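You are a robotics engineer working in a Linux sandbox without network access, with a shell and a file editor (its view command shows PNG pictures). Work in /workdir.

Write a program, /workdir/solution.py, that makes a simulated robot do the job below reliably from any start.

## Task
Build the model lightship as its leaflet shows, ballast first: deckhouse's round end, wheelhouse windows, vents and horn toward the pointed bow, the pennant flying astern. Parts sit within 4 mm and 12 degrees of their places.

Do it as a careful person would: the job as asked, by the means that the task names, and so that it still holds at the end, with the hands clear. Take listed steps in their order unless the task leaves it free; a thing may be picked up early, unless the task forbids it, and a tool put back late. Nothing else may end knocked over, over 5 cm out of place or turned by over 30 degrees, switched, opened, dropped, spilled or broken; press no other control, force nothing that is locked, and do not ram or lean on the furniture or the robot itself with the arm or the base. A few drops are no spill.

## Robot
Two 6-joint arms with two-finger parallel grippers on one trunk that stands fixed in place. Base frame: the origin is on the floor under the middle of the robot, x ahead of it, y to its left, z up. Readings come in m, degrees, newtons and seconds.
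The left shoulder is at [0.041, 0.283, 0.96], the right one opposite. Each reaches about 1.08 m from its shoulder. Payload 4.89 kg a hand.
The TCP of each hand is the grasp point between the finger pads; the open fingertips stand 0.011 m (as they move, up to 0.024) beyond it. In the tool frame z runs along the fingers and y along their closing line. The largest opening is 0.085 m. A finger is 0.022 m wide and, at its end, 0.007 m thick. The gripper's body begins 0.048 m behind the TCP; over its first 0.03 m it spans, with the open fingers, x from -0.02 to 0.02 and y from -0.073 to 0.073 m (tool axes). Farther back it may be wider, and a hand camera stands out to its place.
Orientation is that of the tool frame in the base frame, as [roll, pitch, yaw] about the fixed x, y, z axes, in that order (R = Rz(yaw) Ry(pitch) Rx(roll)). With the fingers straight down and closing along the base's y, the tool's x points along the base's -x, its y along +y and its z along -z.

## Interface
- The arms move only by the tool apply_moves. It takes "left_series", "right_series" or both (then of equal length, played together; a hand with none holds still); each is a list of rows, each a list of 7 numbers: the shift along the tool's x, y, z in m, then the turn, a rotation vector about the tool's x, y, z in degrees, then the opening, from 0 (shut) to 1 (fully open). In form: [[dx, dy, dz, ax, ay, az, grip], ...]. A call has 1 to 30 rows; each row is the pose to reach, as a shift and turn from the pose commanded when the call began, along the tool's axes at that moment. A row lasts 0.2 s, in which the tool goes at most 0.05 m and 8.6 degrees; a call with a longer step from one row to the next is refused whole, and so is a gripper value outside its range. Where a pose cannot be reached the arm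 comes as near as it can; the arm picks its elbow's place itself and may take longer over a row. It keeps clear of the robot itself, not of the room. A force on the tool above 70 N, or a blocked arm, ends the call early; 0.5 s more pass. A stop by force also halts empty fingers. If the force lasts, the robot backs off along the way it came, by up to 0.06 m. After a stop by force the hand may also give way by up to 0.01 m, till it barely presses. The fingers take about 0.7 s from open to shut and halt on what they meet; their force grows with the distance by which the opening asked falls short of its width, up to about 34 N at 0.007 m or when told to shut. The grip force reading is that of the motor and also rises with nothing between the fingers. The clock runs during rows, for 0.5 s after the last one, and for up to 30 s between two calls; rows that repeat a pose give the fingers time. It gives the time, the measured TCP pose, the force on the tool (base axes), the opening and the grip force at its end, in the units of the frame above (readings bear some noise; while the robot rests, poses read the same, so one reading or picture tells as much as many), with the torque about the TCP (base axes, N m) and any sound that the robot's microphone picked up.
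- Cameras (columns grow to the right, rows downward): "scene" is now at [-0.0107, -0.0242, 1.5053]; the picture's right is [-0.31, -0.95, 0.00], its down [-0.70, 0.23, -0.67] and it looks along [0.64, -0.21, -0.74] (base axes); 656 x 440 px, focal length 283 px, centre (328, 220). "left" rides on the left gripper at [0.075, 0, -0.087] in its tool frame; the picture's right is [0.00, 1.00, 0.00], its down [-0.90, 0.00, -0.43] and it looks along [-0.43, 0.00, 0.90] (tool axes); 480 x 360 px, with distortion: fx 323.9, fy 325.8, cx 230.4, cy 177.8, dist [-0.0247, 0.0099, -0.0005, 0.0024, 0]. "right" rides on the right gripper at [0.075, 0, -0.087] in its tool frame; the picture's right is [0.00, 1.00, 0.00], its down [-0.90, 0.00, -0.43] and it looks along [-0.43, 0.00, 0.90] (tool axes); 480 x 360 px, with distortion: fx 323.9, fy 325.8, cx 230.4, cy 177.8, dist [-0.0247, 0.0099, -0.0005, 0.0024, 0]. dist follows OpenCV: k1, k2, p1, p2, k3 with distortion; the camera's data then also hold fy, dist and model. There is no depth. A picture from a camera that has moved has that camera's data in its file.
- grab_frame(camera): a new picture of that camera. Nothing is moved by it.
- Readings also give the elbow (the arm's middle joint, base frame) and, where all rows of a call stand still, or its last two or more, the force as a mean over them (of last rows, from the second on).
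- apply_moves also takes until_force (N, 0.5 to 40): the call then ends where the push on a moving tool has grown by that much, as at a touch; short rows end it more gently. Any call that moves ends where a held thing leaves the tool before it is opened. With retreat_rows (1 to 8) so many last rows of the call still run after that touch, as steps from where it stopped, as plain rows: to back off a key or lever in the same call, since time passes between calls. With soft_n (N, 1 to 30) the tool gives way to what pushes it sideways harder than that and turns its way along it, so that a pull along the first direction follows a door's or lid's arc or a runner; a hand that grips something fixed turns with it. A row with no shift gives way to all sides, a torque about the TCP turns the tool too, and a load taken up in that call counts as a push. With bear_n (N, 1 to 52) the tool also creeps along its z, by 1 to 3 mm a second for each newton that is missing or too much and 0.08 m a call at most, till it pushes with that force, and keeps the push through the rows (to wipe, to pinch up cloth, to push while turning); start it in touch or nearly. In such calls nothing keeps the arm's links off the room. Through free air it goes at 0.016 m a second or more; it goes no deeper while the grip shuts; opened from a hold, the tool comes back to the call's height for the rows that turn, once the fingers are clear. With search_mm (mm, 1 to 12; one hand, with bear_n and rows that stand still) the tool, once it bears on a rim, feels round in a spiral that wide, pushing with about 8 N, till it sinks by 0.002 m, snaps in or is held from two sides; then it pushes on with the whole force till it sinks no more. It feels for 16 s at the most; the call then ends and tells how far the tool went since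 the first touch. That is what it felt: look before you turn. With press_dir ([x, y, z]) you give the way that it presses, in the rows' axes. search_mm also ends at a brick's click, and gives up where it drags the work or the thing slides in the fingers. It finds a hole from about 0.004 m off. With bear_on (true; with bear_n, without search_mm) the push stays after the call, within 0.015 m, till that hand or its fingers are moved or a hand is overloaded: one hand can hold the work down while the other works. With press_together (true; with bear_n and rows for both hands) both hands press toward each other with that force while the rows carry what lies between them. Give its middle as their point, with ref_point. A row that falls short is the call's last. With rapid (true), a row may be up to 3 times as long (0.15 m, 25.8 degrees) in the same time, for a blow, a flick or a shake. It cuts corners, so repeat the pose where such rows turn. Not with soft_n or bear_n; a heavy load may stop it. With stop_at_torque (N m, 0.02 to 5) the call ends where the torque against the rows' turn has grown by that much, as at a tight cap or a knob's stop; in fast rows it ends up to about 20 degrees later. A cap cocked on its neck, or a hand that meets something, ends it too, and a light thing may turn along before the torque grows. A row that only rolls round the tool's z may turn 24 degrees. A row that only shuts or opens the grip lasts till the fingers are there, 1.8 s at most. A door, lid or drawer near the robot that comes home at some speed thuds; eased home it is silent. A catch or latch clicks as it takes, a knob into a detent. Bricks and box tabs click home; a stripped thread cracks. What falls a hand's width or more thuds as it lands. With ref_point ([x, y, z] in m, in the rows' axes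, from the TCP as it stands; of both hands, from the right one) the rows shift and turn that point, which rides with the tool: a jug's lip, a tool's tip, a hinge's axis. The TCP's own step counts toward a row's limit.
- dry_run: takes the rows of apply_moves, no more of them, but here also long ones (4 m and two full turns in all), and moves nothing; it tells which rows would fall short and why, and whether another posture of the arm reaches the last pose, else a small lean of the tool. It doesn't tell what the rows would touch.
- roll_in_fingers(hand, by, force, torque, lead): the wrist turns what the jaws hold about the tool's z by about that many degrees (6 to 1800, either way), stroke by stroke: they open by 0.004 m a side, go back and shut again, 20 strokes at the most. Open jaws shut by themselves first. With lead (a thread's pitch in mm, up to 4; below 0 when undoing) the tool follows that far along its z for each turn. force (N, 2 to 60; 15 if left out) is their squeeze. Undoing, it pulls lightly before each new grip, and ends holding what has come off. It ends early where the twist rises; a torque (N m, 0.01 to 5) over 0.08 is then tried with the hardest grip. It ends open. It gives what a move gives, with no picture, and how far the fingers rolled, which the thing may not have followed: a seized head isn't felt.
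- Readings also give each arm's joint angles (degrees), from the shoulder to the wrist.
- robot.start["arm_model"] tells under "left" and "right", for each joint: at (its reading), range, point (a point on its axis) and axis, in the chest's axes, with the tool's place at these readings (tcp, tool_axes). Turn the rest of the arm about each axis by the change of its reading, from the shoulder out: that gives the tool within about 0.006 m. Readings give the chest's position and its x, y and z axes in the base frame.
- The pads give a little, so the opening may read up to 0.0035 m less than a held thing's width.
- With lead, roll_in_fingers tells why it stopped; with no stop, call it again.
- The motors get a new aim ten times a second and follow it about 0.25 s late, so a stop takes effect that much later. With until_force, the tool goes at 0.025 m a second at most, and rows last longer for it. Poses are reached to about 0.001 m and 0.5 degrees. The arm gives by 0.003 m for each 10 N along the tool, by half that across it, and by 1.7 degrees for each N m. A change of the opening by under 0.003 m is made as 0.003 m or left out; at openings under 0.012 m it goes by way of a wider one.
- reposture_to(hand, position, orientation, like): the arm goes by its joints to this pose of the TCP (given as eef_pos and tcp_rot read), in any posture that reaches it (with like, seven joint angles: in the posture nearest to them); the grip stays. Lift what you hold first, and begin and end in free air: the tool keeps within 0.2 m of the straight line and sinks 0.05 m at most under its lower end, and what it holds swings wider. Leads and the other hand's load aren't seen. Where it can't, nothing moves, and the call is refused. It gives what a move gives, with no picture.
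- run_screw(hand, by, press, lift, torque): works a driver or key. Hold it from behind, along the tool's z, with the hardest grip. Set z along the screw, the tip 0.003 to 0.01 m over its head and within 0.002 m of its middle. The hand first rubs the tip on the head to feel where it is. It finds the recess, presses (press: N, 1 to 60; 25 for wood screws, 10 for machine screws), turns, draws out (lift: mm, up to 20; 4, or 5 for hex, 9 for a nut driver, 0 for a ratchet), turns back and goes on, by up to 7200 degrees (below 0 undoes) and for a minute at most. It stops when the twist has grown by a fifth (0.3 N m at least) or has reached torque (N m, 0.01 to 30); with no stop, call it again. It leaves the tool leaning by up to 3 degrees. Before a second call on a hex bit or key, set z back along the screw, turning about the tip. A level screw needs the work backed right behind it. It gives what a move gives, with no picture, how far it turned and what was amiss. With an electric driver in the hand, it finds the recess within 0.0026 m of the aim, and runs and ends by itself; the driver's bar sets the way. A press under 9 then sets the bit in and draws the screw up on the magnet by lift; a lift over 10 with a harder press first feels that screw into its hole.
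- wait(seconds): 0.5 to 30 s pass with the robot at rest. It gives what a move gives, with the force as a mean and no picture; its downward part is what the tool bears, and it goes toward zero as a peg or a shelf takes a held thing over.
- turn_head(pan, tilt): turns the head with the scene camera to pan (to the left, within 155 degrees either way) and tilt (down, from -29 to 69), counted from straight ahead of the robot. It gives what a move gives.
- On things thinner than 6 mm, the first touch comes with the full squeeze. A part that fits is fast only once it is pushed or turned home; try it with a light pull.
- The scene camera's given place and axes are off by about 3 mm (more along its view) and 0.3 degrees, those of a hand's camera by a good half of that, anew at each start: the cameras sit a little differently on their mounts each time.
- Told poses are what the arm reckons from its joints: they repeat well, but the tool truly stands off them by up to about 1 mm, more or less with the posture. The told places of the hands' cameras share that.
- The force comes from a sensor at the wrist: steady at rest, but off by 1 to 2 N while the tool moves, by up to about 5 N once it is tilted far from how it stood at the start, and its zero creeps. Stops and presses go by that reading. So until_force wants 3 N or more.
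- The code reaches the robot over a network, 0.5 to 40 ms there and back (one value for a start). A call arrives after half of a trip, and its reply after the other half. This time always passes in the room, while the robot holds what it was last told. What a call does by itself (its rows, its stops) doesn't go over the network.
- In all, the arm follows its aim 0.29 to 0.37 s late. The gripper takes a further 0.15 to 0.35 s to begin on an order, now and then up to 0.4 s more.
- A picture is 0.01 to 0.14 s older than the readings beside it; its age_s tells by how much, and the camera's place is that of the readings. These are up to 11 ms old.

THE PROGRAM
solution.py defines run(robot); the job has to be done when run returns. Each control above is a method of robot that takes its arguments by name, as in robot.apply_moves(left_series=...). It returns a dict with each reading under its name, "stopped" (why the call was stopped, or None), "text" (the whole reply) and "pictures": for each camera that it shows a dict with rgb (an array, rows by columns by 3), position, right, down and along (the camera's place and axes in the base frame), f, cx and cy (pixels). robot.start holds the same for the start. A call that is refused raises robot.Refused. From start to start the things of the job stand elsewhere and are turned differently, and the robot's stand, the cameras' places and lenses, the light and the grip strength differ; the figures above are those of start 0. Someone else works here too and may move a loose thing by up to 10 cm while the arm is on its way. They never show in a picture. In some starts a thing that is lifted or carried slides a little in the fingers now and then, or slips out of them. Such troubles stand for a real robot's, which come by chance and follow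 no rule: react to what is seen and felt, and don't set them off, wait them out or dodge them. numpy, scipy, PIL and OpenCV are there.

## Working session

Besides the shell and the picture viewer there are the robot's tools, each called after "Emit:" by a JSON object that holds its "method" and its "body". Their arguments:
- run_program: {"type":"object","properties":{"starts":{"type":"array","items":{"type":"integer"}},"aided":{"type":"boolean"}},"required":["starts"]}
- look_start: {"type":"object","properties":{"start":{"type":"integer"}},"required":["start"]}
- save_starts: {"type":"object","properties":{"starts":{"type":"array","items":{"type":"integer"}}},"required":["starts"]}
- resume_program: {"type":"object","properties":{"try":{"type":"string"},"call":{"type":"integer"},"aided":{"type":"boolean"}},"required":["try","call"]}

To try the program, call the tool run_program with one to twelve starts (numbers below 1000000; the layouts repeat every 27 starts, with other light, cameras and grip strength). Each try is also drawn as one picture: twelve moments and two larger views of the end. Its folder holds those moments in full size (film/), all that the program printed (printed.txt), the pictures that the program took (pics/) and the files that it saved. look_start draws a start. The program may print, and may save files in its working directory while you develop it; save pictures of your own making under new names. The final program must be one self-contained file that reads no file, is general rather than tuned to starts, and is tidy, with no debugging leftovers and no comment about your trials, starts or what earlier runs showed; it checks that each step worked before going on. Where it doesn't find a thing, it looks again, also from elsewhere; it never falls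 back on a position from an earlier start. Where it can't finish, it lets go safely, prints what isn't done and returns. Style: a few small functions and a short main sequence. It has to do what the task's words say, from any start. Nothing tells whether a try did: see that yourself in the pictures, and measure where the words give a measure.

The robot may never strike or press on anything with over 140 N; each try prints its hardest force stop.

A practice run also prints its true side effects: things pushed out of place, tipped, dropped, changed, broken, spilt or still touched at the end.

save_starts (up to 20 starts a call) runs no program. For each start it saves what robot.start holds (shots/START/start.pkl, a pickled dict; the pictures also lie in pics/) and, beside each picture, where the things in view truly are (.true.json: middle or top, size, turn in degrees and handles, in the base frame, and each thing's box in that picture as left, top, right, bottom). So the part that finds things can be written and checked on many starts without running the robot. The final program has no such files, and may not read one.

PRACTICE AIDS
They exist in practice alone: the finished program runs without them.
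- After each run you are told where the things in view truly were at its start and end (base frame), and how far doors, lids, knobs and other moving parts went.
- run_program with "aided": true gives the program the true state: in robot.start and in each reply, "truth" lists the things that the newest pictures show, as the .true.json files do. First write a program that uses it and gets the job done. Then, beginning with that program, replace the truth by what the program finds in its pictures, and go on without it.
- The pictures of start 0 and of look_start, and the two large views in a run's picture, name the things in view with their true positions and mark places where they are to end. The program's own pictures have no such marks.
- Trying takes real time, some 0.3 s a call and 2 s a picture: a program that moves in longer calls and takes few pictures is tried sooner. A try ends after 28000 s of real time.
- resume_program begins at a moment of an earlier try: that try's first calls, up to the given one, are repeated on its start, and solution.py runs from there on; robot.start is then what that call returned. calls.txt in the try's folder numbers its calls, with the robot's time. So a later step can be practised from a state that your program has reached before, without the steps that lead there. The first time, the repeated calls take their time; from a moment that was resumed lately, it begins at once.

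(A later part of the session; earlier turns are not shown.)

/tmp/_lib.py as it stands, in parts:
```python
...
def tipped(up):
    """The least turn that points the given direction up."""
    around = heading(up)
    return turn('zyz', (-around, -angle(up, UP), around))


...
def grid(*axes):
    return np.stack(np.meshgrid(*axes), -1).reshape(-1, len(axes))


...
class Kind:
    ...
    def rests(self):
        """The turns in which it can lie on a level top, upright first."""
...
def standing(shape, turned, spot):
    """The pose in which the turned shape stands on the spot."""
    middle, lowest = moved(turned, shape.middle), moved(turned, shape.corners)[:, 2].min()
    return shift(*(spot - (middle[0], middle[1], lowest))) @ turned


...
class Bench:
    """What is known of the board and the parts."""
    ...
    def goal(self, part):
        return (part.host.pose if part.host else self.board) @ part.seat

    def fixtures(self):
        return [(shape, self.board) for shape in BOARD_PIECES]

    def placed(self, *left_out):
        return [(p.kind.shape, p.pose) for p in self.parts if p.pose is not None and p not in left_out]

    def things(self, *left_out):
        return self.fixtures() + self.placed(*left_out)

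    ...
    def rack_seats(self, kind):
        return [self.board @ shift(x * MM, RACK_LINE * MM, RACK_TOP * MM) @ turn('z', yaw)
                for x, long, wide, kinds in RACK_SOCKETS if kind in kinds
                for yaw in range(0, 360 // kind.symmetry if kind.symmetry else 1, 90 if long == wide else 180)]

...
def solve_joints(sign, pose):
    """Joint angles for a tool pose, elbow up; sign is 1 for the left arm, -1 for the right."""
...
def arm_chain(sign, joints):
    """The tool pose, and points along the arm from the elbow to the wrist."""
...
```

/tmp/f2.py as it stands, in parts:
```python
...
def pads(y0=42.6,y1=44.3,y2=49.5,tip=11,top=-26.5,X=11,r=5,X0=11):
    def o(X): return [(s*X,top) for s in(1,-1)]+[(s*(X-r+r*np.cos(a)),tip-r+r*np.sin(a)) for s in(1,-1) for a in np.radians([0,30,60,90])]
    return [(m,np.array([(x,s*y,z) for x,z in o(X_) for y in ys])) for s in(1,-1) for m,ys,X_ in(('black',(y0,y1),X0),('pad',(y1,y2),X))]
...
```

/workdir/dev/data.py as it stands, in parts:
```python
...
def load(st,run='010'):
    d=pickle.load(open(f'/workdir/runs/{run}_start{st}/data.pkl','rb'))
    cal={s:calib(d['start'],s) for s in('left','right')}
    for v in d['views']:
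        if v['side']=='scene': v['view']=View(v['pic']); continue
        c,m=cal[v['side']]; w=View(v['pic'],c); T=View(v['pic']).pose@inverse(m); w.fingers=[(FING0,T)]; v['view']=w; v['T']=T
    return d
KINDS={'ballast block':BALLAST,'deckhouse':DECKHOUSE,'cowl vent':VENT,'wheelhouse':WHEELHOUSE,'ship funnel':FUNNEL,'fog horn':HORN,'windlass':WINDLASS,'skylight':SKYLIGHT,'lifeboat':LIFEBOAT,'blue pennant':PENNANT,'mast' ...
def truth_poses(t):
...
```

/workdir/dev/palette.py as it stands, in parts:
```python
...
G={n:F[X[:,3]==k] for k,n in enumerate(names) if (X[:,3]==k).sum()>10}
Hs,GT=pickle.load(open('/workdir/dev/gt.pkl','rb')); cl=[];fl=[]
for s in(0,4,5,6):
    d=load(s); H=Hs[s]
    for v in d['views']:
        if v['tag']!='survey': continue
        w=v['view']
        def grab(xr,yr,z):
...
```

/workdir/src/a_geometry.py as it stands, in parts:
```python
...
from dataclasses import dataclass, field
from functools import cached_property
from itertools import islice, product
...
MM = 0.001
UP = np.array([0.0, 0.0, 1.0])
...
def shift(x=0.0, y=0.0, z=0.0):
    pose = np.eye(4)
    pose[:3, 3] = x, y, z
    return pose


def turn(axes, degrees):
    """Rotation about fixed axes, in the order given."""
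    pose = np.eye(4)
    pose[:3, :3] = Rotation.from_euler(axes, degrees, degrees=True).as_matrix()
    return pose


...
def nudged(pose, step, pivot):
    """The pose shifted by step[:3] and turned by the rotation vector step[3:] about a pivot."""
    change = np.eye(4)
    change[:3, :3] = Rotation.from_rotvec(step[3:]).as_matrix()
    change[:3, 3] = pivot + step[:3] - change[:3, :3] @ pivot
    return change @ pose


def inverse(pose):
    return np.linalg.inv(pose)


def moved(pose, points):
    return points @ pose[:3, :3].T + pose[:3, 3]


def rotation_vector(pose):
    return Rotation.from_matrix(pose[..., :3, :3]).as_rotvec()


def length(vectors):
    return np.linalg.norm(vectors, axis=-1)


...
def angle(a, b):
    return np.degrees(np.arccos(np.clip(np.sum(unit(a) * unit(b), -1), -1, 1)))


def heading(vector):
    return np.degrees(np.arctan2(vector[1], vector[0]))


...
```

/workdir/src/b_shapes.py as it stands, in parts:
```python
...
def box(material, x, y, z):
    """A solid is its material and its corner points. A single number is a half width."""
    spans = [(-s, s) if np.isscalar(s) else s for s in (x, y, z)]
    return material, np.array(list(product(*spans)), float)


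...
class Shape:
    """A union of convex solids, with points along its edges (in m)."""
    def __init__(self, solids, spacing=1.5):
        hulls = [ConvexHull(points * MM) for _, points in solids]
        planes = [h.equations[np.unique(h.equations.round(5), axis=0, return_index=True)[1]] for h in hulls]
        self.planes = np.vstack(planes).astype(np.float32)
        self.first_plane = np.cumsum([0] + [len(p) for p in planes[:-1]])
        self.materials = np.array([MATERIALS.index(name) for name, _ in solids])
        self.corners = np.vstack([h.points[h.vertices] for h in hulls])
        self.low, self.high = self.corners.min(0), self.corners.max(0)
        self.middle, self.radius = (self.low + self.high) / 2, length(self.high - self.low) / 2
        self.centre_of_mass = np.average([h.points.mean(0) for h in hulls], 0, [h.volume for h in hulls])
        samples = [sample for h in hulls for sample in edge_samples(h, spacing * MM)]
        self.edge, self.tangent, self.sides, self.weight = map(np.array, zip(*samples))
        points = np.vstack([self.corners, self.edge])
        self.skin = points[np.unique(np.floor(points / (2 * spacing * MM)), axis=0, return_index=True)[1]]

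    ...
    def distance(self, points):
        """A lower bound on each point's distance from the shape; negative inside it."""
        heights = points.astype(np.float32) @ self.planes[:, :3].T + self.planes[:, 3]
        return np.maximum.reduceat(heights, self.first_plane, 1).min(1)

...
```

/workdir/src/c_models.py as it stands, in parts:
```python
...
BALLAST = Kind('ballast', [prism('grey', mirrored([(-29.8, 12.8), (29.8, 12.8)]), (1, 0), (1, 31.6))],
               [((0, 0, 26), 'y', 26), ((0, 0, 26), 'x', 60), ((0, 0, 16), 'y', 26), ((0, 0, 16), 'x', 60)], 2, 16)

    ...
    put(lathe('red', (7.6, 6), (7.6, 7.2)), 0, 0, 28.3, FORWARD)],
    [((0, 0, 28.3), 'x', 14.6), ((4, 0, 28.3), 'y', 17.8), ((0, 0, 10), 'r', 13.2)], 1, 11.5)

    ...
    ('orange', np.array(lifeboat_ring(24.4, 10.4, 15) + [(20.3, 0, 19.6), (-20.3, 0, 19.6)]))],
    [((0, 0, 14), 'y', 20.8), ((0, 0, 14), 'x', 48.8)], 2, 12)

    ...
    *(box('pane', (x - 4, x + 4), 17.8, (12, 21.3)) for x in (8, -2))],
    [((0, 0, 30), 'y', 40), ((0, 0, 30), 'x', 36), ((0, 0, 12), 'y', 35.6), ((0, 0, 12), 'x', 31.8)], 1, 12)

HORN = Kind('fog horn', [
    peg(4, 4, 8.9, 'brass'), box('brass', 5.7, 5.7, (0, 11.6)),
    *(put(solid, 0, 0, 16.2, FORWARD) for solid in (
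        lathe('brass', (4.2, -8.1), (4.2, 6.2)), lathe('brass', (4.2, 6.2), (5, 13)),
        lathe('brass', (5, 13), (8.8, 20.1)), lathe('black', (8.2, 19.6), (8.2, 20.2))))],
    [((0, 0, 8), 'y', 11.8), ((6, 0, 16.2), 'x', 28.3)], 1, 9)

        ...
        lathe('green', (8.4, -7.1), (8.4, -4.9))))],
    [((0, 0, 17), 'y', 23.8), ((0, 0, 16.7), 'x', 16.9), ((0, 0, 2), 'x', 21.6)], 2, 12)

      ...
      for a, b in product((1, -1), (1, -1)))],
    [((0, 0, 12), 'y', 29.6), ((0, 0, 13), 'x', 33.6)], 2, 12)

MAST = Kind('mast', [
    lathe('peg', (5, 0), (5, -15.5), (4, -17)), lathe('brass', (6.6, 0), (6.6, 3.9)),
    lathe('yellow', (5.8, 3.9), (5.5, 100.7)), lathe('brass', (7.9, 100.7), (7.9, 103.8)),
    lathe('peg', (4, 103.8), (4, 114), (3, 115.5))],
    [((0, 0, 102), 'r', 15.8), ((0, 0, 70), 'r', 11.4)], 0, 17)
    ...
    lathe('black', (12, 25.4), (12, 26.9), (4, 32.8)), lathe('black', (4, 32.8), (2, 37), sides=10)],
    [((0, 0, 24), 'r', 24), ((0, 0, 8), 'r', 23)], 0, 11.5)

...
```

```bash
cd /workdir; export OMP_NUM_THREADS=1; sed -i 's/^from functools import cached_property/from functools import cache, cached_property/' src/a_geometry.py
python3 - <<'E'
p='/workdir/src/b_shapes.py'; s=open(p).read()
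s=s.replace("np.average([h.points.mean(0) for h in hulls], 0, [h.volume for h in hulls])","np.average([h.min_bound + h.max_bound for h in hulls], 0, [h.volume for h in hulls]) / 2")
open(p,'w').write(s)
E
cat > src/h_hand.py <<'E'
# ---------------------------------------------------------------- room for the hand

PLAY = 4 * MM       # between each open finger and a part
BACK_OFF = 0.06     # the straight way to and from a grasp
HOVER = 0.02        # of a part over its seat, and over the ground when it is lifted


def fingertip(width):
    """How far the fingertips stand beyond the TCP at that opening."""
    return np.sqrt((57.1 * MM) ** 2 - (width / 2 - 4.9 * MM) ** 2) - 31.5 * MM


@cache
def hand_boxes(width, play=0.0):
    """Low and high corners of boxes around one half (y > 0) of the hand, its finger first."""
    inner, outer, tip = width / 2 / MM, (width / 2 + play) / MM, fingertip(width) / MM
    return MM * np.array([
        [(-11, inner, tip - 60), (11, outer + 7, tip)], [(-8, inner, tip - 60), (8, outer + 14.5, tip - 7)],
        [(-19.5, inner, -60), (19.5, outer + 18, tip - 37)], [(-14, inner, -60), (14, outer + 32, tip - 40)],
        [(-14, inner, -60), (14, outer / 2 + 50, tip - 50)], [(-22, 0, -150), (22, 64 + outer / 4, -47)],
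        [(-40, 0, -150), (40, 40, -72)], [(-58, 0, -150), (97, 24, -76)]])


@cache
def hand_corners(width, play=0.0):
    corners = np.array([corner for ends in hand_boxes(width, play) for corner in product(*ends.T)])
    return np.vstack([corners, corners * (1, -1, 1)])


@cache
def finger_shape(width):
    return Shape([box('black', *(ends * (1, side, 1) / MM).T) for ends in hand_boxes(width)[:4] for side in (1, -1)], 20)


def gap_to_boxes(points, boxes, most):
    """The least distance of points in the tool's frame from the hand's boxes."""
    points = np.column_stack([points[:, 0], np.abs(points[:, 1]), points[:, 2]])
    points = points[np.all((points > boxes.min((0, 1)) - most) & (points < boxes.max((0, 1)) + most), 1)]
    return length(np.maximum(np.maximum(boxes[:, :1] - points, points - boxes[:, 1:]), 0)).min(initial=most)


class Obstacles:
    """Things to keep clear of. Gaps are told up to the most that is asked for."""

    def __init__(self, things):
        self.things = [(shape, inverse(pose)) for shape, pose in things]
        self.skin = np.vstack([moved(pose, shape.skin) for shape, pose in things])

    def gap(self, points, most):
        for shape, into in self.things:
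            local = moved(into, points)
            near = np.all((local > shape.low - most) & (local < shape.high + most), 1)
            if near.any():
                most = min(most, shape.distance(local[near]).min())
        return most

    def hand_gap(self, tool, width, play, most):
        most = gap_to_boxes(moved(inverse(tool), self.skin), hand_boxes(width, play), most)
        return self.gap(moved(tool, hand_corners(width, play)), most) if most > 0 else 0

    def arm_gap(self, sign, joints, most):
        return self.gap(arm_chain(sign, joints)[1], most + 0.055) - 0.055


E
cat > src/i_plan.py <<'E'
# ---------------------------------------------------------------- choosing a grasp

@dataclass
class Grasp:
    """The tool's pose in a part's frame, and the part's width between the fingers."""
    pose: np.ndarray
    width: float
    cost: float


@dataclass
class Plan:
    """One arm's way to take a part from source to goal."""
    sign: int
    grasp: Grasp
    source: np.ndarray
    goal: np.ndarray
    cost: float


@cache
def grasps(kind):
    """The ways to hold a part without touching it but with the pads."""
    found = []
    for rank, (centre, axis, width) in enumerate(kind.grips):
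        spins = {'x': [90], 'y': [0], 'r': range(0, 180, 15) if kind.symmetry else [0]}[axis]
        for spin, lean, flip in product(spins, range(0, 360, 15), (0, 180)):
            way = shift(*np.array(centre) * MM) @ turn('z', spin) @ turn('y', lean) @ turn('z', flip)
            for (depth, shallow), aside in product(((13, 0), (8, 0.6), (4, 2.5)), (0, -5, 5)):
                pose = way @ shift(aside * MM, 0, depth * MM - fingertip(width * MM))
                if gap_to_boxes(moved(inverse(pose), kind.shape.skin), hand_boxes((width + 2) * MM, PLAY), MM) > 0:
                    found.append(Grasp(pose, width * MM, 0.8 * rank + shallow + 0.2 * abs(aside)))
    return found


def look_alikes(kind, pose):
    """The poses in which the part looks as it does in this one."""
    return np.array([pose @ turn('z', a) for a in range(0, 360, 360 // kind.symmetry if kind.symmetry else 15)])


def awkwardness(tools):
    """A cost for tool poses: of leaning, of rolling the fingers, and of having the camera underneath."""
    lean, roll = angle(tools[..., :3, 2], -UP), np.abs(tools[..., 2, 1])
    cost = (lean / 35) ** 2 + 6 * roll ** 2 + 1.5 * np.maximum(-tools[..., 2, 0], 0)
    return np.where((lean < 80) & (roll < 0.8), cost, np.inf)


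def tool_way(kind, tool):
    """The tool at a part, raised with it, and backed off from it."""
    return [tool, shift(z=kind.depth * MM + HOVER) @ tool, tool @ shift(z=-BACK_OFF)]


def trouble(sign, kind, tool, width, obstacles):
    """A cost for working at this tool pose: of stretching, of twisting and of little room."""
    way = tool_way(kind, tool)
    joints = np.array([solve_joints(sign, pose) for pose in way])
    margin = np.minimum(joints - JOINT_RANGE[0], JOINT_RANGE[1] - joints).min()
    if margin < 2:
        return np.inf
    gap = 5 * MM
    for pose in [*way, *(between(tool, end, 0.5) for end in way[1:])]:
        gap = obstacles.hand_gap(pose, width, PLAY, gap)
        if gap < 1.2 * MM:
            return np.inf
    if obstacles.arm_gap(sign, joints[0], 0.01) < 0.01:
        return np.inf
    return 3 / margin + (joints[0, 5] / 200) ** 2 + 0.25 * (5 - gap / MM) ** 2


def plan_move(kind, source, goal, obstacles, limit=14, signs=(1, -1)):
    """The best plan that costs less than the limit, or None."""
    options, ends, best = grasps(kind), [look_alikes(kind, pose) for pose in (source, goal)], None
    tools = [poses @ np.array([g.pose for g in options])[:, None] for poses in ends]
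    costs = [awkwardness(t) for t in tools]
    least = np.array([g.cost for g in options]) + costs[0].min(1) + costs[1].min(1)
    for index, sign in product(least.argsort(), signs):
        if least[index] > limit - 0.3:
            break
        total, chosen = least[index], []
        for poses, tool, cost in zip(ends, tools, costs):
            extra = cost[index] - cost[index].min()
            for k in np.flatnonzero(total + extra < limit):
                extra[k] += trouble(sign, kind, tool[index, k], options[index].width, obstacles)
            total, chosen = total + extra.min(), [*chosen, poses[extra.argmin()]]
        if total < limit:
            best, limit = Plan(sign, options[index], *chosen, total), total
    return best


E
python3 - <<'E'
p='/workdir/src/a_geometry.py'; s=open(p).read()
s=s.replace('''def inverse(pose):''','''def between(a, b, share):
    """The pose at a share of the straight way from a to b."""
    return nudged(a, share * np.append(b[:3, 3] - a[:3, 3], rotation_vector(b @ inverse(a))), a[:3, 3])


def inverse(pose):''')
open(p,'w').write(s)
E
cat > dev/plantest.py <<'E'
import sys,time; sys.path.insert(0,'/workdir/dev')
from data import *
L=pickle.load(open('/workdir/dev/layouts.pkl','rb'))
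def true_pose(B,t,rng):
    k=KINDS[t['name']]; c=np.array(t['centre'])
    if t['tilt']==0: return truth_poses(t)[0]
    if t['tilt']<25:
        ps=truth_poses(t); ob=Obstacles(B.fixtures())
        return max(ps,key=lambda p:ob.gap(moved(p,k.shape.skin),.01))
    rs=[r for r in k.rests if abs(angle(r[2,:3],UP)-t['tilt'])<9] or k.rests[1:2]
    r=min(rs,key=lambda r:abs(moved(r,k.shape.middle)[2]-moved(r,k.shape.corners)[:,2].min()+B.board[2,3]-c[2])+rng.random()*1e-4)
    R=turn('z',t['yaw']-heading(r[:3,0]))@r
    if abs(r[2,0])>.9: R=turn('z',rng.random()*360)@r
    return standing(k.shape,R,np.array([*c[:2],B.board[2,3]]))
def bench(s):
    H,T=L[s]; B=Bench(); B.board=H; rng=np.random.default_rng(s)
    T=sorted([t for t in T if t['name'] in KINDS],key=lambda t:-moved(inverse(H),np.array(t['centre']))[0])
    for t in T:
        p=next(p for p in B.parts if p.kind is KINDS[t['name']] and p.pose is None); p.pose=true_pose(B,t,rng)
    return B
if __name__=='__main__':
  for s in map(int,sys.argv[1:]):
    B=bench(s); out=[]; t=time.time()
    for p in B.parts:
        g=B.goal(p)
        if p.pose is not None:
            pl=plan_move(p.kind,p.pose,g,Obstacles(B.things(p)))
            ly='_' if p.pose[2,2]<.9 else ''
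            if pl: out.append(f"{p.kind.name[-4:]}{ly} {'LR'[pl.sign<0]}{pl.cost:.1f}"+(f"/{angle((pl.source@pl.grasp.pose)[:3,2],-UP):.0f},{angle((pl.goal@pl.grasp.pose)[:3,2],-UP):.0f}" if pl.cost>2 else ''))
            else: out.append(f'{p.kind.name[-4:]}{ly} NONE')
        p.pose=g; p.seated=True
    print(s,f'{time.time()-t:.0f}s',' '.join(out),flush=True)
E
python3 dev/plantest.py $(seq 0 13) > /tmp/o1 & python3 dev/plantest.py $(seq 14 26) > /tmp/o2; wait; cat /tmp/o1 /tmp/o2
```

```text
0 14s last L4.9/15,15 ouse R0.6 vent R0.8 vent R0.3 boat_ NONE nnel R0.2 ouse_ NONE horn_ NONE nant L5.1/15,15 lass R1.8 ight NONE mast R0.1 mast L0.8 tern L2.6/30,30 tern L1.0
1 7s last R3.2/11,0 ouse R0.4 vent L0.3 vent L0.8 boat L1.0 nnel R0.2 ouse_ R8.7/25,60 horn_ R9.0/29,15 nant L8.2/30,30 lass R1.5 ight L1.5 mast R0.2 mast L0.2 tern L1.2 tern L0.7
2 4s last L3.0/0,0 ouse R0.5 vent R0.3 vent L5.4/0,0 boat L2.2/0,0 nnel R0.2 ouse R0.5 horn_ NONE nant L3.2/0,0 lass R1.5 ight L1.3 mast R0.1 mast L0.2 tern R0.5 tern L0.2
3 5s last L3.1/0,0 ouse R0.8 vent R0.3 vent R0.6 boat R0.9 nnel R0.2 ouse R0.8 horn_ R5.6/44,0 nant R3.3/0,0 lass R1.3 ight NONE mast R0.1 mast L0.2 tern R0.3 tern L0.2
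4 5s last L2.9/0,0 ouse R0.6 vent_ R9.3/44,45 vent R1.1 boat L0.9 nnel R0.2 ouse R0.6 horn_ R5.1/44,0 nant L3.1/0,0 lass R1.4 ight_ NONE mast R0.1 mast L0.2 tern L1.3 tern L0.2
5 3s last L2.9/0,0 ouse R0.4 vent R0.2 vent L0.2 boat_ NONE nnel R0.2 ouse R0.3 horn_ NONE nant L3.2/0,0 lass L2.5/0,0 ight L1.5 mast R0.2 mast L0.1 tern L0.3 tern L0.1
6 5s last L3.6/0,0 ouse R1.2 vent R1.4 vent R2.1/15,15 boat L0.9 nnel R0.9 ouse R2.0 horn_ NONE nant L3.6/0,0 lass R1.4 ight_ NONE mast R0.4 mast L0.1 tern L0.9 tern L0.1
7 3s last L3.3/0,0 ouse R0.6 vent R0.7 vent L1.0 boat L2.2/0,0 nnel R0.3 ouse R0.8 horn_ R5.6/44,0 nant L4.3/0,0 lass R1.4 ight L1.3 mast R0.2 mast L0.1 tern L0.2 tern L0.2
8 4s last L2.8/0,0 ouse R0.6 vent L0.2 vent L0.2 boat L1.9 nnel R0.7 ouse R1.6 horn_ NONE nant L3.1/0,0 lass R1.4 ight L3.9/15,15 mast R0.2 mast L0.1 tern L0.4 tern L0.1
9 6s last L3.8/0,0 ouse R0.5 vent R0.4 vent R0.4 boat NONE nnel R0.2 ouse R0.4 horn_ R12.4/60,30 nant L3.2/0,0 lass R2.3/0,0 ight R1.2 mast R0.1 mast L0.2 tern R0.2 tern_ L5.2/44,45
10 3s last R2.8/0,0 ouse R0.4 vent L0.2 vent L1.1 boat L0.9 nnel L0.2 ouse L0.3 horn_ NONE nant L3.0/0,0 lass R1.4 ight L1.3 mast R0.2 mast L0.1 tern L0.5 tern L0.1
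11 3s last L3.0/0,0 ouse R0.6 vent L1.3 vent L2.0 boat L0.9 nnel R0.2 ouse R0.3 horn_ R7.9/29,15 nant L3.1/0,0 lass R1.4 ight L1.2 mast R0.2 mast L0.1 tern L0.9 tern L0.2
12 7s last L3.4/0,0 ouse R2.2/0,0 vent R1.3 vent L3.3/15,15 boat NONE nnel R0.3 ouse R0.4 horn_ R5.4/44,0 nant L3.1/0,0 lass R1.5 ight L1.2 mast R0.2 mast L0.2 tern L2.4/30,30 tern L0.2
13 4s last L2.8/0,0 ouse R0.3 vent R1.1 vent L0.2 boat L4.9/0,0 nnel R0.3 ouse_ NONE nant L3.5/15,15 lass R1.5 ight L1.2 mast R0.2 mast L0.1 tern L2.0/30,30 tern L0.2
14 11s last L4.7/15,15 ouse R0.3 vent R0.6 boat R0.9 nnel R0.1 ouse R0.5 nant R2.9/0,0 lass R1.4 ight L4.2/15,15 mast R0.2 mast L0.2 tern R0.8 tern L0.3
15 8s last L2.8/0,0 ouse R0.4 vent R4.7/30,30 vent L2.7/15,15 boat R0.9 nnel R0.2 ouse R0.4 horn_ R8.3/14,30 nant R3.0/0,0 lass R1.8 ight NONE mast R0.1 mast L0.2 tern R0.2 tern L0.1
16 4s last L3.3/11,0 ouse R0.7 vent R0.5 vent L0.5 boat L0.9 nnel R0.9 ouse R0.4 horn_ NONE nant L3.1/0,0 lass R1.4 ight L1.2 mast R0.2 mast L0.1 tern L1.2 tern L0.2
17 5s last L2.8/0,0 ouse R0.4 vent R0.3 boat NONE nnel R0.1 ouse_ R4.5/55,30 horn_ NONE nant L3.0/0,0 lass R1.4 ight R2.0/0,0 mast R0.1 mast L0.1 tern R2.0/30,30 tern L0.2
18 6s last R3.6/17,0 ouse R0.3 vent R0.6 vent L0.3 boat R1.0 nnel R0.2 ouse R0.8 horn_ R5.4/44,0 nant R5.5/0,0 lass R1.3 ight L1.1 mast R0.1 mast L0.2 tern L2.3/30,30 tern L0.2
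19 9s last L4.7/15,15 ouse R0.5 vent L3.1/30,30 vent R0.3 boat R1.0 nnel R0.2 ouse_ NONE horn_ R5.4/44,0 nant R4.1/15,15 lass R4.0/15,15 ight_ NONE mast R0.1 mast L0.5 tern L2.5/30,30 tern L0.8
20 3s last L2.9/0,0 ouse R0.3 vent R0.2 vent R0.2 boat L0.9 nnel R0.1 ouse R0.5 horn_ NONE nant L3.2/0,0 lass R1.3 ight R2.9/0,0 mast R0.1 mast L0.1 tern R0.4 tern L0.2
21 7s last L4.4/15,15 ouse R0.5 vent R0.3 vent R0.3 boat R1.0 nnel R0.1 ouse R1.2 horn_ R7.7/29,15 nant L3.1/0,0 lass R1.4 ight NONE mast R0.1 mast L0.8 tern R2.3/15,15 tern L0.9
22 7s last R3.2/11,0 ouse R0.4 vent L0.8 vent L0.6 boat L0.9 nnel_ R9.5/15,75 ouse R0.6 horn_ NONE nant L3.1/0,0 lass R1.5 ight L1.3 mast R0.1 mast L0.1 tern R0.9 tern L0.2
23 5s last R2.9/0,0 ouse R1.2 vent R0.1 vent R0.2 boat L5.9/30,30 nnel R0.1 ouse_ R5.2/55,30 horn_ R5.2/44,0 nant R4.2/0,0 lass R1.4 ight L1.4 mast R0.1 mast L0.3 tern R0.6 tern L0.4
24 6s last L2.9/0,0 ouse R0.7 vent R0.4 boat L0.9 nnel R0.3 ouse R0.3 horn NONE nant L2.9/0,0 lass R1.4 ight NONE mast R0.2 mast L0.2 tern L1.9 tern L0.2
25 8s last R2.9/0,0 ouse R0.5 vent_ NONE vent R0.9 boat R0.8 nnel R0.2 ouse R1.0 horn_ R8.0/29,15 nant R3.6/0,0 lass R1.6 ight R1.1 mast R0.1 mast L0.9 tern L2.9/30,30 tern L1.4
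26 4s last R3.2/0,0 ouse R0.5 vent R0.3 vent R1.1 boat R1.0 nnel R0.1 ouse R0.5 horn_ NONE nant R3.0/0,0 lass R1.4 ight R1.2 mast R0.1 mast L0.8 tern_ R5.3/44,45 tern R0.2
```

```bash
cd /workdir; export OMP_NUM_THREADS=1; python3 - <<'E'
p='/workdir/src/c_models.py'; s=open(p).read()
s=s.replace("[((0, 0, 26), 'y', 26), ((0, 0, 26), 'x', 60),","[((0, 0, 29), 'y', 26), ((0, 0, 29), 'x', 60),")
open(p,'w').write(s)
p='/workdir/src/i_plan.py'; s=open(p).read()
a=s.index("def trouble(")
s=s[:a]+'''class Station:
    """A pose where a part is to be taken or left, and what each grasp costs there."""

    def __init__(self, kind, pose, obstacles):
        self.kind, self.poses, self.obstacles, self.known = kind, look_alikes(kind, pose), obstacles, {}
        self.tools = self.poses @ np.array([grasp.pose for grasp in grasps(kind)])[:, None]
        self.awkward = awkwardness(self.tools)

    def cost(self, sign, index):
        """The cost of that grasp for that arm, and the look-alike pose that suits it best."""
        if (sign, index) not in self.known:
            best, pose = np.inf, None
            for k in self.awkward[index].argsort():
                if self.awkward[index, k] < min(best, self.awkward[index].min() + 5):
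                    cost = self.awkward[index, k] + self.trouble(sign, self.tools[index, k], grasps(self.kind)[index].width)
                    best, pose = (cost, self.poses[k]) if cost < best else (best, pose)
            self.known[sign, index] = best, pose
        return self.known[sign, index]

    def trouble(self, sign, tool, width):
        """A cost for working at this tool pose: of stretching, of twisting and of little room."""
        way = tool_way(self.kind, tool)
        joints = np.array([solve_joints(sign, pose) for pose in way])
        margin, gap = np.minimum(joints - JOINT_RANGE[0], JOINT_RANGE[1] - joints).min(), 5 * MM
        if margin < 2:
            return np.inf
        for pose in [*way, *(between(tool, end, 0.5) for end in way[1:])]:
            gap = self.obstacles.hand_gap(pose, width, PLAY, gap)
            if gap < 1.2 * MM:
                return np.inf
        if self.obstacles.arm_gap(sign, joints[0], 0.02) < 0.01:
            return np.inf
        return 3 / margin + (joints[0, 5] / 200) ** 2 + 0.25 * (5 - gap / MM) ** 2


def plan_move(source, goal, limit):
    """The best plan from one station to another that costs less than the limit, or None."""
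    options, best = grasps(source.kind), None
    least = np.array([grasp.cost for grasp in options]) + source.awkward.min(1) + goal.awkward.min(1)
    for index, sign in product(least.argsort(), (1, -1)):
        if least[index] > limit - 0.3:
            break
        cost, start = source.cost(sign, index)
        if cost + options[index].cost + goal.awkward[index].min() < limit:
            more, end = goal.cost(sign, index)
            if cost + more + options[index].cost < limit:
                limit = cost + more + options[index].cost
                best = Plan(sign, options[index], start, end, limit)
    return best


def free_spots(bench, obstacles):
    """Roomy places on the mat, near both arms."""
    points = moved(bench.board, grid(np.arange(-380, 381, 10), np.arange(-175, 100, 10), [15]) * MM)
    room = np.min([shape.distance(moved(into, points)) for shape, into in obstacles.things[2:]], 0)
    reach = np.max([length((points - SHOULDER * (1, sign, 1))[:, :2]) for sign in (1, -1)], 0)
    merit = np.minimum(room, 0.06) - 0.3 * np.maximum(reach - 0.83, 0) - (room < 0.03)
    for _ in range(3):
        spot = points[merit.argmax()]
        merit[length(points - spot) < 0.1] = -np.inf
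        yield spot - 15 * MM * UP


def stops(bench, part, obstacles):
    """Where a part can be left to take it anew: in a free socket of the racks, or on the mat."""
    kind, others = part.kind, Obstacles(bench.placed(part) + bench.fixtures()[3:])
    rests = [] if kind in (HORN, MAST) else [np.eye(4)]
    if part.pose[2, 2] < 0.9:
        rests += [rest for rest in kind.rests[1:]
                  if angle(rest[2, :3], part.pose[2, :3]) < 25 or part.pose[2, 2] < -0.3 < rest[2, 2]]
    on_mat = [standing(kind.shape, turn('z', yaw) @ rest, spot)
              for spot in free_spots(bench, obstacles) for rest in rests for yaw in range(0, 360, 45)]
    return [pose for pose in bench.rack_seats(kind) + on_mat if others.gap(moved(pose, kind.shape.skin), 0.01) > 4 * MM]


def plan_step(bench, part):
    """The next move for a part, and whether that seats it. It may take a stop on the way."""
    obstacles = Obstacles(bench.things(part))
    source, goal = (Station(part.kind, pose, obstacles) for pose in (part.pose, bench.goal(part)))
    direct = best = plan_move(source, goal, 14)
    limit, halts = direct.cost - 2 if direct else 16, []
    for pose in stops(bench, part, obstacles) if limit > 6 else []:
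        halts.append(Station(part.kind, pose, obstacles))
        second = plan_move(halts[-1], goal, limit)
        first = second and plan_move(source, halts[-1], limit)
        if first:
            best, limit = first, max(first.cost, second.cost) - 1
    for halt in sorted(halts, key=lambda halt: -round(halt.poses[0, 2, 2], 1)):
        best = best or plan_move(source, halt, 20)
    return best, best is direct


'''
open(p,'w').write(s)
p='/workdir/dev/plantest.py'; s=open(p).read()
a=s.index("        if p.pose is not None:"); b=s.index("        p.pose=g; p.seated")
s=s[:a]+'''        for hop in range(3 if p.pose is not None else 0):
            t0=time.time(); pl,fin=plan_step(B,p)
            ly='_' if p.pose[2,2]<.9 else ''
            if not pl: out.append(f'{p.kind.name[-4:]}{ly} NONE'); break
            if pl.cost>3.7 or not fin or hop: out.append(f"{p.kind.name[-4:]}{ly} {'LR'[pl.sign<0]}{pl.cost:.1f}/{angle((pl.source@pl.grasp.pose)[:3,2],-UP):.0f},{angle((pl.goal@pl.grasp.pose)[:3,2],-UP):.0f}"+('' if fin else f' [{time.time()-t0:.0f}s]->{(moved(inverse(B.board),pl.goal[:3,3])*1000).round().astype(int).tolist()}'))
            if fin: break
            p.pose=pl.goal
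'''+s[b:]
s=s.replace("' '.join(out)","' | '.join(out)")
open(p,'w').write(s)
E
python3 dev/plantest.py $(seq 0 13) > /tmp/o1 & python3 dev/plantest.py $(seq 14 26) > /tmp/o2; wait; cat /tmp/o1 /tmp/o2
```

```text
0 40s last L3.7/15,15 | boat_ R10.0/16,60 [18s]->[-10, -175, 12] | boat R0.9/0,0 | ouse_ NONE | horn_ NONE | nant L5.1/15,15 | ight L4.6/15,15 [5s]->[-237, -120, 20] | ight L1.6/0,0
1 23s ouse_ R2.8/10,10 [1s]->[-10, -164, 16] | ouse_ R5.1/40,45 | horn_ R1.7/1,1 [8s]->[0, -175, 9] | horn_ R5.2/44,0 | nant L8.2/30,30
2 12s vent L5.4/0,0 | horn_ R3.1/16,16 [8s]->[0, -176, 9] | horn_ R5.2/44,0
3 5s horn_ R5.6/44,0 | ight L1.5/0,0 [3s]->[-237, -120, 20] | ight R1.4/0,0
4 31s vent_ R9.3/44,45 | horn_ R5.1/44,0 | ight_ R4.3/4,4 [20s]->[-12, -172, 16] | ight_ L5.8/41,45 [5s]->[-10, -175, 12] | ight L1.1/0,0
5 52s boat_ L5.1/1,1 [24s]->[-14, -175, 7] | boat_ L8.3/16,60 [18s]->[-10, -175, 12] | boat L0.9/0,0 | horn_ R0.9/1,1 [7s]->[0, -176, 9] | horn_ L5.2/44,0
6 24s horn_ R5.2/44,0 [9s]->[-90, -120, 20] | horn L1.8/0,0 | ight_ R1.7/12,12 [11s]->[-10, -172, 12] | ight_ L4.0/48,0
7 3s horn_ R5.6/44,0 | nant L4.3/0,0
8 11s horn_ R1.2/1,1 [8s]->[0, -176, 9] | horn_ L5.3/44,0 | ight L3.9/15,15
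9 12s boat L1.5/0,0 [3s]->[-160, -120, 20] | boat R1.0/0,0 | horn_ R12.4/60,30 | tern_ L5.2/44,45
10 8s horn_ NONE
11 4s horn_ R7.9/29,15
12 9s boat L1.6/0,0 [2s]->[-160, -120, 20] | boat L1.0/0,0 | horn_ R5.4/44,0
13 9s boat L4.9/0,0 | ouse_ R5.1/25,60 [3s]->[268, -120, 20] | ouse L0.4/0,0
14 6s ight L4.2/15,15
15 14s vent R4.7/30,30 | horn_ R1.3/1,1 [7s]->[0, -175, 9] | horn_ R5.1/44,0 | ight L2.7/30,30 [5s]->[-10, -175, 12] | ight R1.1/0,0
16 12s horn_ R1.7/1,1 [9s]->[-2, -129, 9] | horn_ R5.6/44,0
17 16s boat L6.0/0,0 [8s]->[-160, -120, 20] | boat R0.9/0,0 | ouse_ R4.5/55,30 | horn_ NONE
18 5s horn_ R5.4/44,0 | nant R5.5/0,0
19 13s ouse_ L6.6/40,45 [1s]->[268, -120, 20] | ouse R0.5/0,0 | horn_ R5.4/44,0 | nant R4.1/15,15 | lass R4.0/15,15 | ight_ R5.9/26,60 [5s]->[-10, -175, 12] | ight L1.2/0,0
20 8s horn_ NONE
21 15s horn_ R7.7/29,15 | ight L5.2/15,15 [10s]->[-237, -120, 20] | ight R1.5/0,0
22 17s nnel_ R2.7/0,0 [9s]->[-11, -151, 11] | nnel_ R5.7/30,60 | horn_ R14.5/45,45 [5s]->[-300, -120, 20] | horn R3.6/0,0
23 4s boat L5.9/30,30 | ouse_ R5.2/55,30 | horn_ R5.2/44,0 | nant R4.2/0,0
24 16s horn R5.6/22,15 [3s]->[-90, -120, 20] | horn R1.6/0,0 | ight L2.6/0,0 [7s]->[-237, -120, 20] | ight L1.5/0,0
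25 28s vent_ R9.9/44,45 [6s]->[-230, -45, 12] | vent R0.5/0,0 | horn_ R1.3/1,1 [12s]->[-2, -181, 9] | horn_ R5.1/44,0
26 13s horn_ NONE | tern_ R5.3/44,45
```

```bash
cd /workdir; export OMP_NUM_THREADS=1; python3 - <<'E'
p='/workdir/src/i_plan.py'; s=open(p).read()
s=s.replace("product(((13, 0), (8, 0.6), (4, 2.5)), (0, -5, 5))","product(((13, 0), (8, 0.6), (4, 2.5), (2, 5)), (0, -4, 4, -7, 7))")
s=s.replace("0.8 * rank + shallow + 0.2 * abs(aside)","0.8 * rank + shallow + 0.04 * aside ** 2")
s=s.replace('''def tool_way(''','''def levelled(tool, width):
    """The tool with its fingers level, if they nearly are; shutting then sets the part straight."""
    slope = np.cross(UP, tool[:3, 1]) * tool[2, 1] * (abs(tool[2, 1]) < 0.2)
    return nudged(tool, np.append(np.zeros(3), slope), moved(tool, (fingertip(width) - 4 * MM) * UP))


def tool_way(''')
s=s.replace("way = tool_way(self.kind, tool)","way = tool_way(self.kind, levelled(tool, width))")
s=s.replace("hand_gap(pose, width, PLAY, gap)","hand_gap(pose, width, PLAY, gap)").replace("between(tool, end, 0.5)","between(way[0], end, 0.5)")
open(p,'w').write(s)
p='/workdir/dev/plantest.py'; s=open(p).read()
s=s.replace("    return B\n","""    Hs,GT=pickle.load(open('/workdir/dev/gt.pkl','rb'))
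    for n,q in GT.get(s,[]):
        p=min((p for p in B.parts if p.kind is KINDS[n]),key=lambda p:length(p.pose[:3,3]-q[:3,3]))
        if q[2,2]<.9 and p.kind is not BALLAST: p.pose=H@inverse(Hs[s])@q
    return B
""")
open(p,'w').write(s)
E
python3 dev/plantest.py 0 4 5 10 22 > /tmp/o1 & python3 dev/plantest.py 6 17 20 26 9 25 > /tmp/o2; wait; cat /tmp/o1 /tmp/o2
```

```text
0 78s boat_ NONE | ouse_ R5.4/41,45 | horn_ NONE | nant L5.0/15,15 | ight L7.4/0,0
4 61s vent_ R14.2/29,60 [40s]->[30, -175, 11] | vent R1.0/0,0 | horn_ R5.0/43,0 | ight_ R6.0/55,30 [15s]->[-10, -175, 12] | ight L1.1/0,0
5 53s boat_ NONE | horn_ R1.0/2,1 [15s]->[0, -176, 9] | horn_ L5.2/44,0
10 36s horn_ L5.9/7,7 [17s]->[-3, -166, 6] | horn_ L14.7/60,30 [15s]->[-90, -120, 20] | horn L1.6/0,0
22 44s nnel_ R2.7/0,0 [20s]->[-11, -151, 11] | nnel_ R5.7/30,60 | horn_ R14.9/60,30 [17s]->[-300, -120, 20] | horn R3.6/0,0
6 57s horn_ R5.2/43,0 [14s]->[-90, -120, 20] | horn L1.8/0,0 | ight_ R1.8/14,12 [25s]->[-10, -172, 12] | ight_ L4.0/48,0
17 37s boat L4.4/0,0 [13s]->[-160, -120, 20] | boat R0.9/0,0 | ouse_ R4.5/55,30 | horn_ NONE
20 48s horn_ R6.1/7,7 [20s]->[-19, -180, 6] | horn_ R15.1/60,30 [23s]->[-300, -120, 20] | horn L4.4/30,30
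26 63s horn_ R5.9/7,7 [19s]->[-11, -140, 6] | horn_ L5.8/7,7 [19s]->[-11, -140, 6] | horn_ L5.8/7,7 [20s]->[-11, -140, 6] | tern_ R5.3/44,45
9 31s boat L1.5/0,0 [10s]->[-160, -120, 20] | boat R1.0/0,0 | horn_ R13.7/60,30 | tern_ L5.2/44,45
25 25s vent_ R9.9/44,45 [11s]->[-230, -45, 12] | vent R0.5/0,0 | horn_ R7.5/44,0
```

```bash
cd /workdir; export OMP_NUM_THREADS=1; python3 - <<'E'
p='/workdir/src/i_plan.py'; s=open(p).read()
s=s.replace("second = plan_move(halts[-1], goal, limit)\n        first = second and plan_move(source, halts[-1], limit)\n        if first:","first = plan_move(source, halts[-1], limit)\n        second = first and plan_move(goal, halts[-1], limit)\n        if second:")
s=s.replace("direct.cost - 2 if direct else 16","direct.cost - 2 if direct else 20").replace("plan_move(source, halt, 20)","plan_move(source, halt, 22)")
open(p,'w').write(s)
E
cat > /tmp/f.py <<'E'
import sys; sys.path.insert(0,'/workdir/dev')
from plantest import *
for s,k in((0,LIFEBOAT),(0,HORN),(5,LIFEBOAT),(17,HORN),(26,HORN)):
    B=bench(s)
    for p in B.parts:
        if p.kind is k: break
        p.pose=B.goal(p); p.seated=True
    ob=Obstacles(B.things(p)); S=Station(k,p.pose,ob); print(s,k.name,(inverse(B.board)@p.pose)[:3].round(3).tolist(),len(grasps(k)),(moved(p.pose,k.shape.corners)[:,2].min()-B.board[2,3])*1000)
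    R=[]
    for i,g in enumerate(grasps(k)):
        for sg in(1,-1):
            c,q=S.cost(sg,i)
            if q is not None: R.append((round(float(c+g.cost),1),sg,round(g.width*1000),round(float(angle((q@g.pose)[:3,2],-UP))),round(float(angle(g.pose[:3,2],-UP)))))
    R.sort(); seen=set(); out=[]
    for r in R:
        if r[2:] not in seen: seen.add(r[2:]); out.append(r)
    print('   ',out)
E
python3 /tmp/f.py
```

```text
0 lifeboat [[0.991, 0.036, 0.13, -0.114], [-0.135, 0.218, 0.966, -0.082], [0.007, -0.975, 0.221, 0.007]] 1920 -0.28543751398413253
    [(4.7, -1, 49, 13, 90), (7.7, -1, 49, 43, 120), (8.3, -1, 49, 28, 105)]
0 fog horn [[-0.434, 0.041, -0.9, 0.314], [-0.898, 0.055, 0.436, -0.081], [0.068, 0.998, 0.013, 0.007]] 1700 -0.6274064181240879
    []
5 lifeboat [[0.976, -0.03, -0.217, -0.219], [0.219, 0.222, 0.95, -0.083], [0.02, -0.974, 0.224, 0.007]] 1920 0.4580297025187363
    [(4.3, -1, 49, 13, 90), (5.8, -1, 49, 28, 105), (7.5, -1, 49, 43, 120)]
17 fog horn [[-0.77, 0.091, -0.632, 0.299], [-0.628, 0.074, 0.775, -0.159], [0.117, 0.993, 0.0, 0.006]] 1700 0.0
    []
26 fog horn [[0.374, 0.044, 0.926, 0.312], [-0.92, -0.109, 0.377, -0.217], [0.117, -0.993, 0.0, 0.006]] 1700 0.0
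    [(4.6, -1, 28, 7, 90), (7.7, -1, 28, 16, 75), (8.1, -1, 28, 16, 105), (9.7, -1, 28, 31, 120), (11.0, -1, 28, 45, 135), (12.6, -1, 28, 60, 150)]
```

```bash
cd /workdir; export OMP_NUM_THREADS=1; python3 - <<'E'
p='/workdir/src/i_plan.py'; s=open(p).read()
s=s.replace('''    if part.pose[2, 2] < 0.9:
        rests += [rest for rest in kind.rests[1:]
                  if angle(rest[2, :3], part.pose[2, :3]) < 25 or part.pose[2, 2] < -0.3 < rest[2, 2]]
''','''    if part.pose[2, 2] < -0.3:
        rests += [rest for rest in kind.rests[1:] if rest[2, 2] > -0.3]
    elif part.pose[2, 2] < 0.9:
        rests.append(tipped(part.pose[2, :3]))
''')
s=s.replace('''        spins = {'x': [90], 'y': [0], 'r': range(0, 180, 15) if kind.symmetry else [0]}[axis]
''','''        spins = range(0, 180, 15) if axis == 'r' and kind.symmetry else [90 * (axis == 'x')]
''').replace("@ turn('z', spin) @ turn('y', lean) @ turn('z', flip)","@ turn('xz', (90 * (axis == 'z'), spin)) @ turn('zy', (flip, lean))")
open(p,'w').write(s)
p='/workdir/src/h_hand.py'; s=open(p).read()
s=s.replace("PLAY = 4 * MM","PLAY = 3 * MM"); open(p,'w').write(s)
p='/workdir/src/c_models.py'; s=open(p).read()
s=s.replace("((6, 0, 16.2), 'x', 28.3)]","((6, 0, 16.2), 'x', 28.3), ((0, 0, 6), 'z', 29.8)]")
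s=s.replace("((0, 0, 14), 'x', 48.8)]","((0, 0, 14), 'x', 48.8), ((0, 0, 3.8), 'z', 31.6)]")
s=s.replace("((0, 0, 13), 'x', 33.6)]","((0, 0, 13), 'x', 33.6), ((0, 0, 3.8), 'z', 31.6)]")
s=s.replace("((0, 0, 12), 'x', 31.8)]","((0, 0, 12), 'x', 31.8),\n     ((0, 0, 11.4), 'z', 47.6)]")
s=s.replace("((0, 0, 2), 'x', 21.6)]","((0, 0, 2), 'x', 21.6), ((0, 0, 6.5), 'z', 37.1)]")
s=s.replace("((0, 0, 10), 'r', 13.2)]","((0, 0, 10), 'r', 13.2), ((2, 0, 12.8), 'z', 48.7)]")
s=s.replace("((0, 0, 8), 'r', 23)]","((0, 0, 8), 'r', 23), ((0, 0, 18.5), 'z', 37)]")
open(p,'w').write(s)
E
python3 dev/plantest.py 0 4 5 10 22 1 2 19 > /tmp/o1 & python3 dev/plantest.py 6 17 20 26 9 25 13 15 > /tmp/o2; wait; cat /tmp/o1 /tmp/o2
```

```text
0 59s boat_ R5.9/13,13 [12s]->[-6, -175, 7] | boat_ R9.1/32,45 [16s]->[-10, -175, 12] | boat R0.9/0,0 | ouse_ R5.4/41,45 | horn_ R8.9/4,4 [3s]->[-18, -181, 7] | horn_ R13.3/59,30 [5s]->[-300, -120, 20] | horn L4.5/30,30 | nant L5.0/15,15 | ight L7.4/0,0
4 17s vent_ R14.2/29,60 [7s]->[30, -175, 11] | vent R1.0/0,0 | horn_ R5.0/43,0 | ight_ R6.0/55,30 [5s]->[-10, -175, 12] | ight L1.1/0,0
5 21s boat_ R5.4/13,13 [6s]->[-6, -175, 7] | boat_ L8.2/17,60 [7s]->[-10, -175, 12] | boat L0.9/0,0 | horn_ R1.0/2,2 [4s]->[0, -176, 9] | horn_ L5.2/44,0
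10 19s horn_ R6.1/7,7 [9s]->[9, -172, 6] | horn_ R15.1/60,30 [8s]->[-90, -120, 20] | horn L1.6/0,0
22 30s nnel_ R2.7/0,0 [22s]->[-11, -151, 11] | nnel_ R5.7/30,60 | horn_ R14.9/60,30 [4s]->[-300, -120, 20] | horn R3.6/0,0
1 7s ouse_ R7.0/40,45 | horn_ R1.2/1,1 [2s]->[0, -175, 9] | horn_ R5.2/44,0 | nant L6.6/15,15
2 6s vent L5.0/0,0 | horn_ R2.8/16,16 [2s]->[0, -176, 9] | horn_ R5.2/44,0
19 15s ouse_ L6.2/40,45 [2s]->[268, -120, 20] | ouse R0.5/0,0 | horn_ R5.4/44,0 | nant R4.0/15,15 | lass R4.0/15,15 | ight_ R5.8/41,45 [4s]->[-10, -175, 12] | ight L1.2/0,0
6 33s horn_ R5.2/43,0 [4s]->[-90, -120, 20] | horn L1.8/0,0 | ight_ R1.9/14,14 [8s]->[-10, -172, 12] | ight_ L3.7/46,0
17 13s boat L4.2/0,0 [4s]->[-160, -120, 20] | boat R0.9/0,0 | ouse_ R4.5/55,30 | horn_ NONE
20 21s horn_ R6.1/7,7 [5s]->[-19, -180, 6] | horn_ R15.1/60,30 [11s]->[-300, -120, 20] | horn R3.8/0,0
26 26s horn_ R5.9/7,7 [8s]->[-11, -140, 6] | horn_ L5.8/7,7 [8s]->[-11, -140, 6] | horn_ L5.8/7,7 [7s]->[-11, -140, 6] | tern_ R5.3/44,45
9 13s boat L1.5/0,0 [5s]->[-160, -120, 20] | boat R1.0/0,0 | horn_ R13.7/60,30 | tern_ L5.2/44,45
25 16s vent_ R9.9/44,45 [8s]->[-230, -45, 12] | vent R0.5/0,0 | horn_ R7.5/44,0
13 6s boat L4.9/0,0 | ouse_ R5.1/25,60 [2s]->[268, -120, 20] | ouse L0.4/0,0
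15 7s vent R4.5/30,30 | horn_ R7.8/14,30 | ight L2.7/30,30 [4s]->[-10, -175, 12] | ight R1.1/0,0
```

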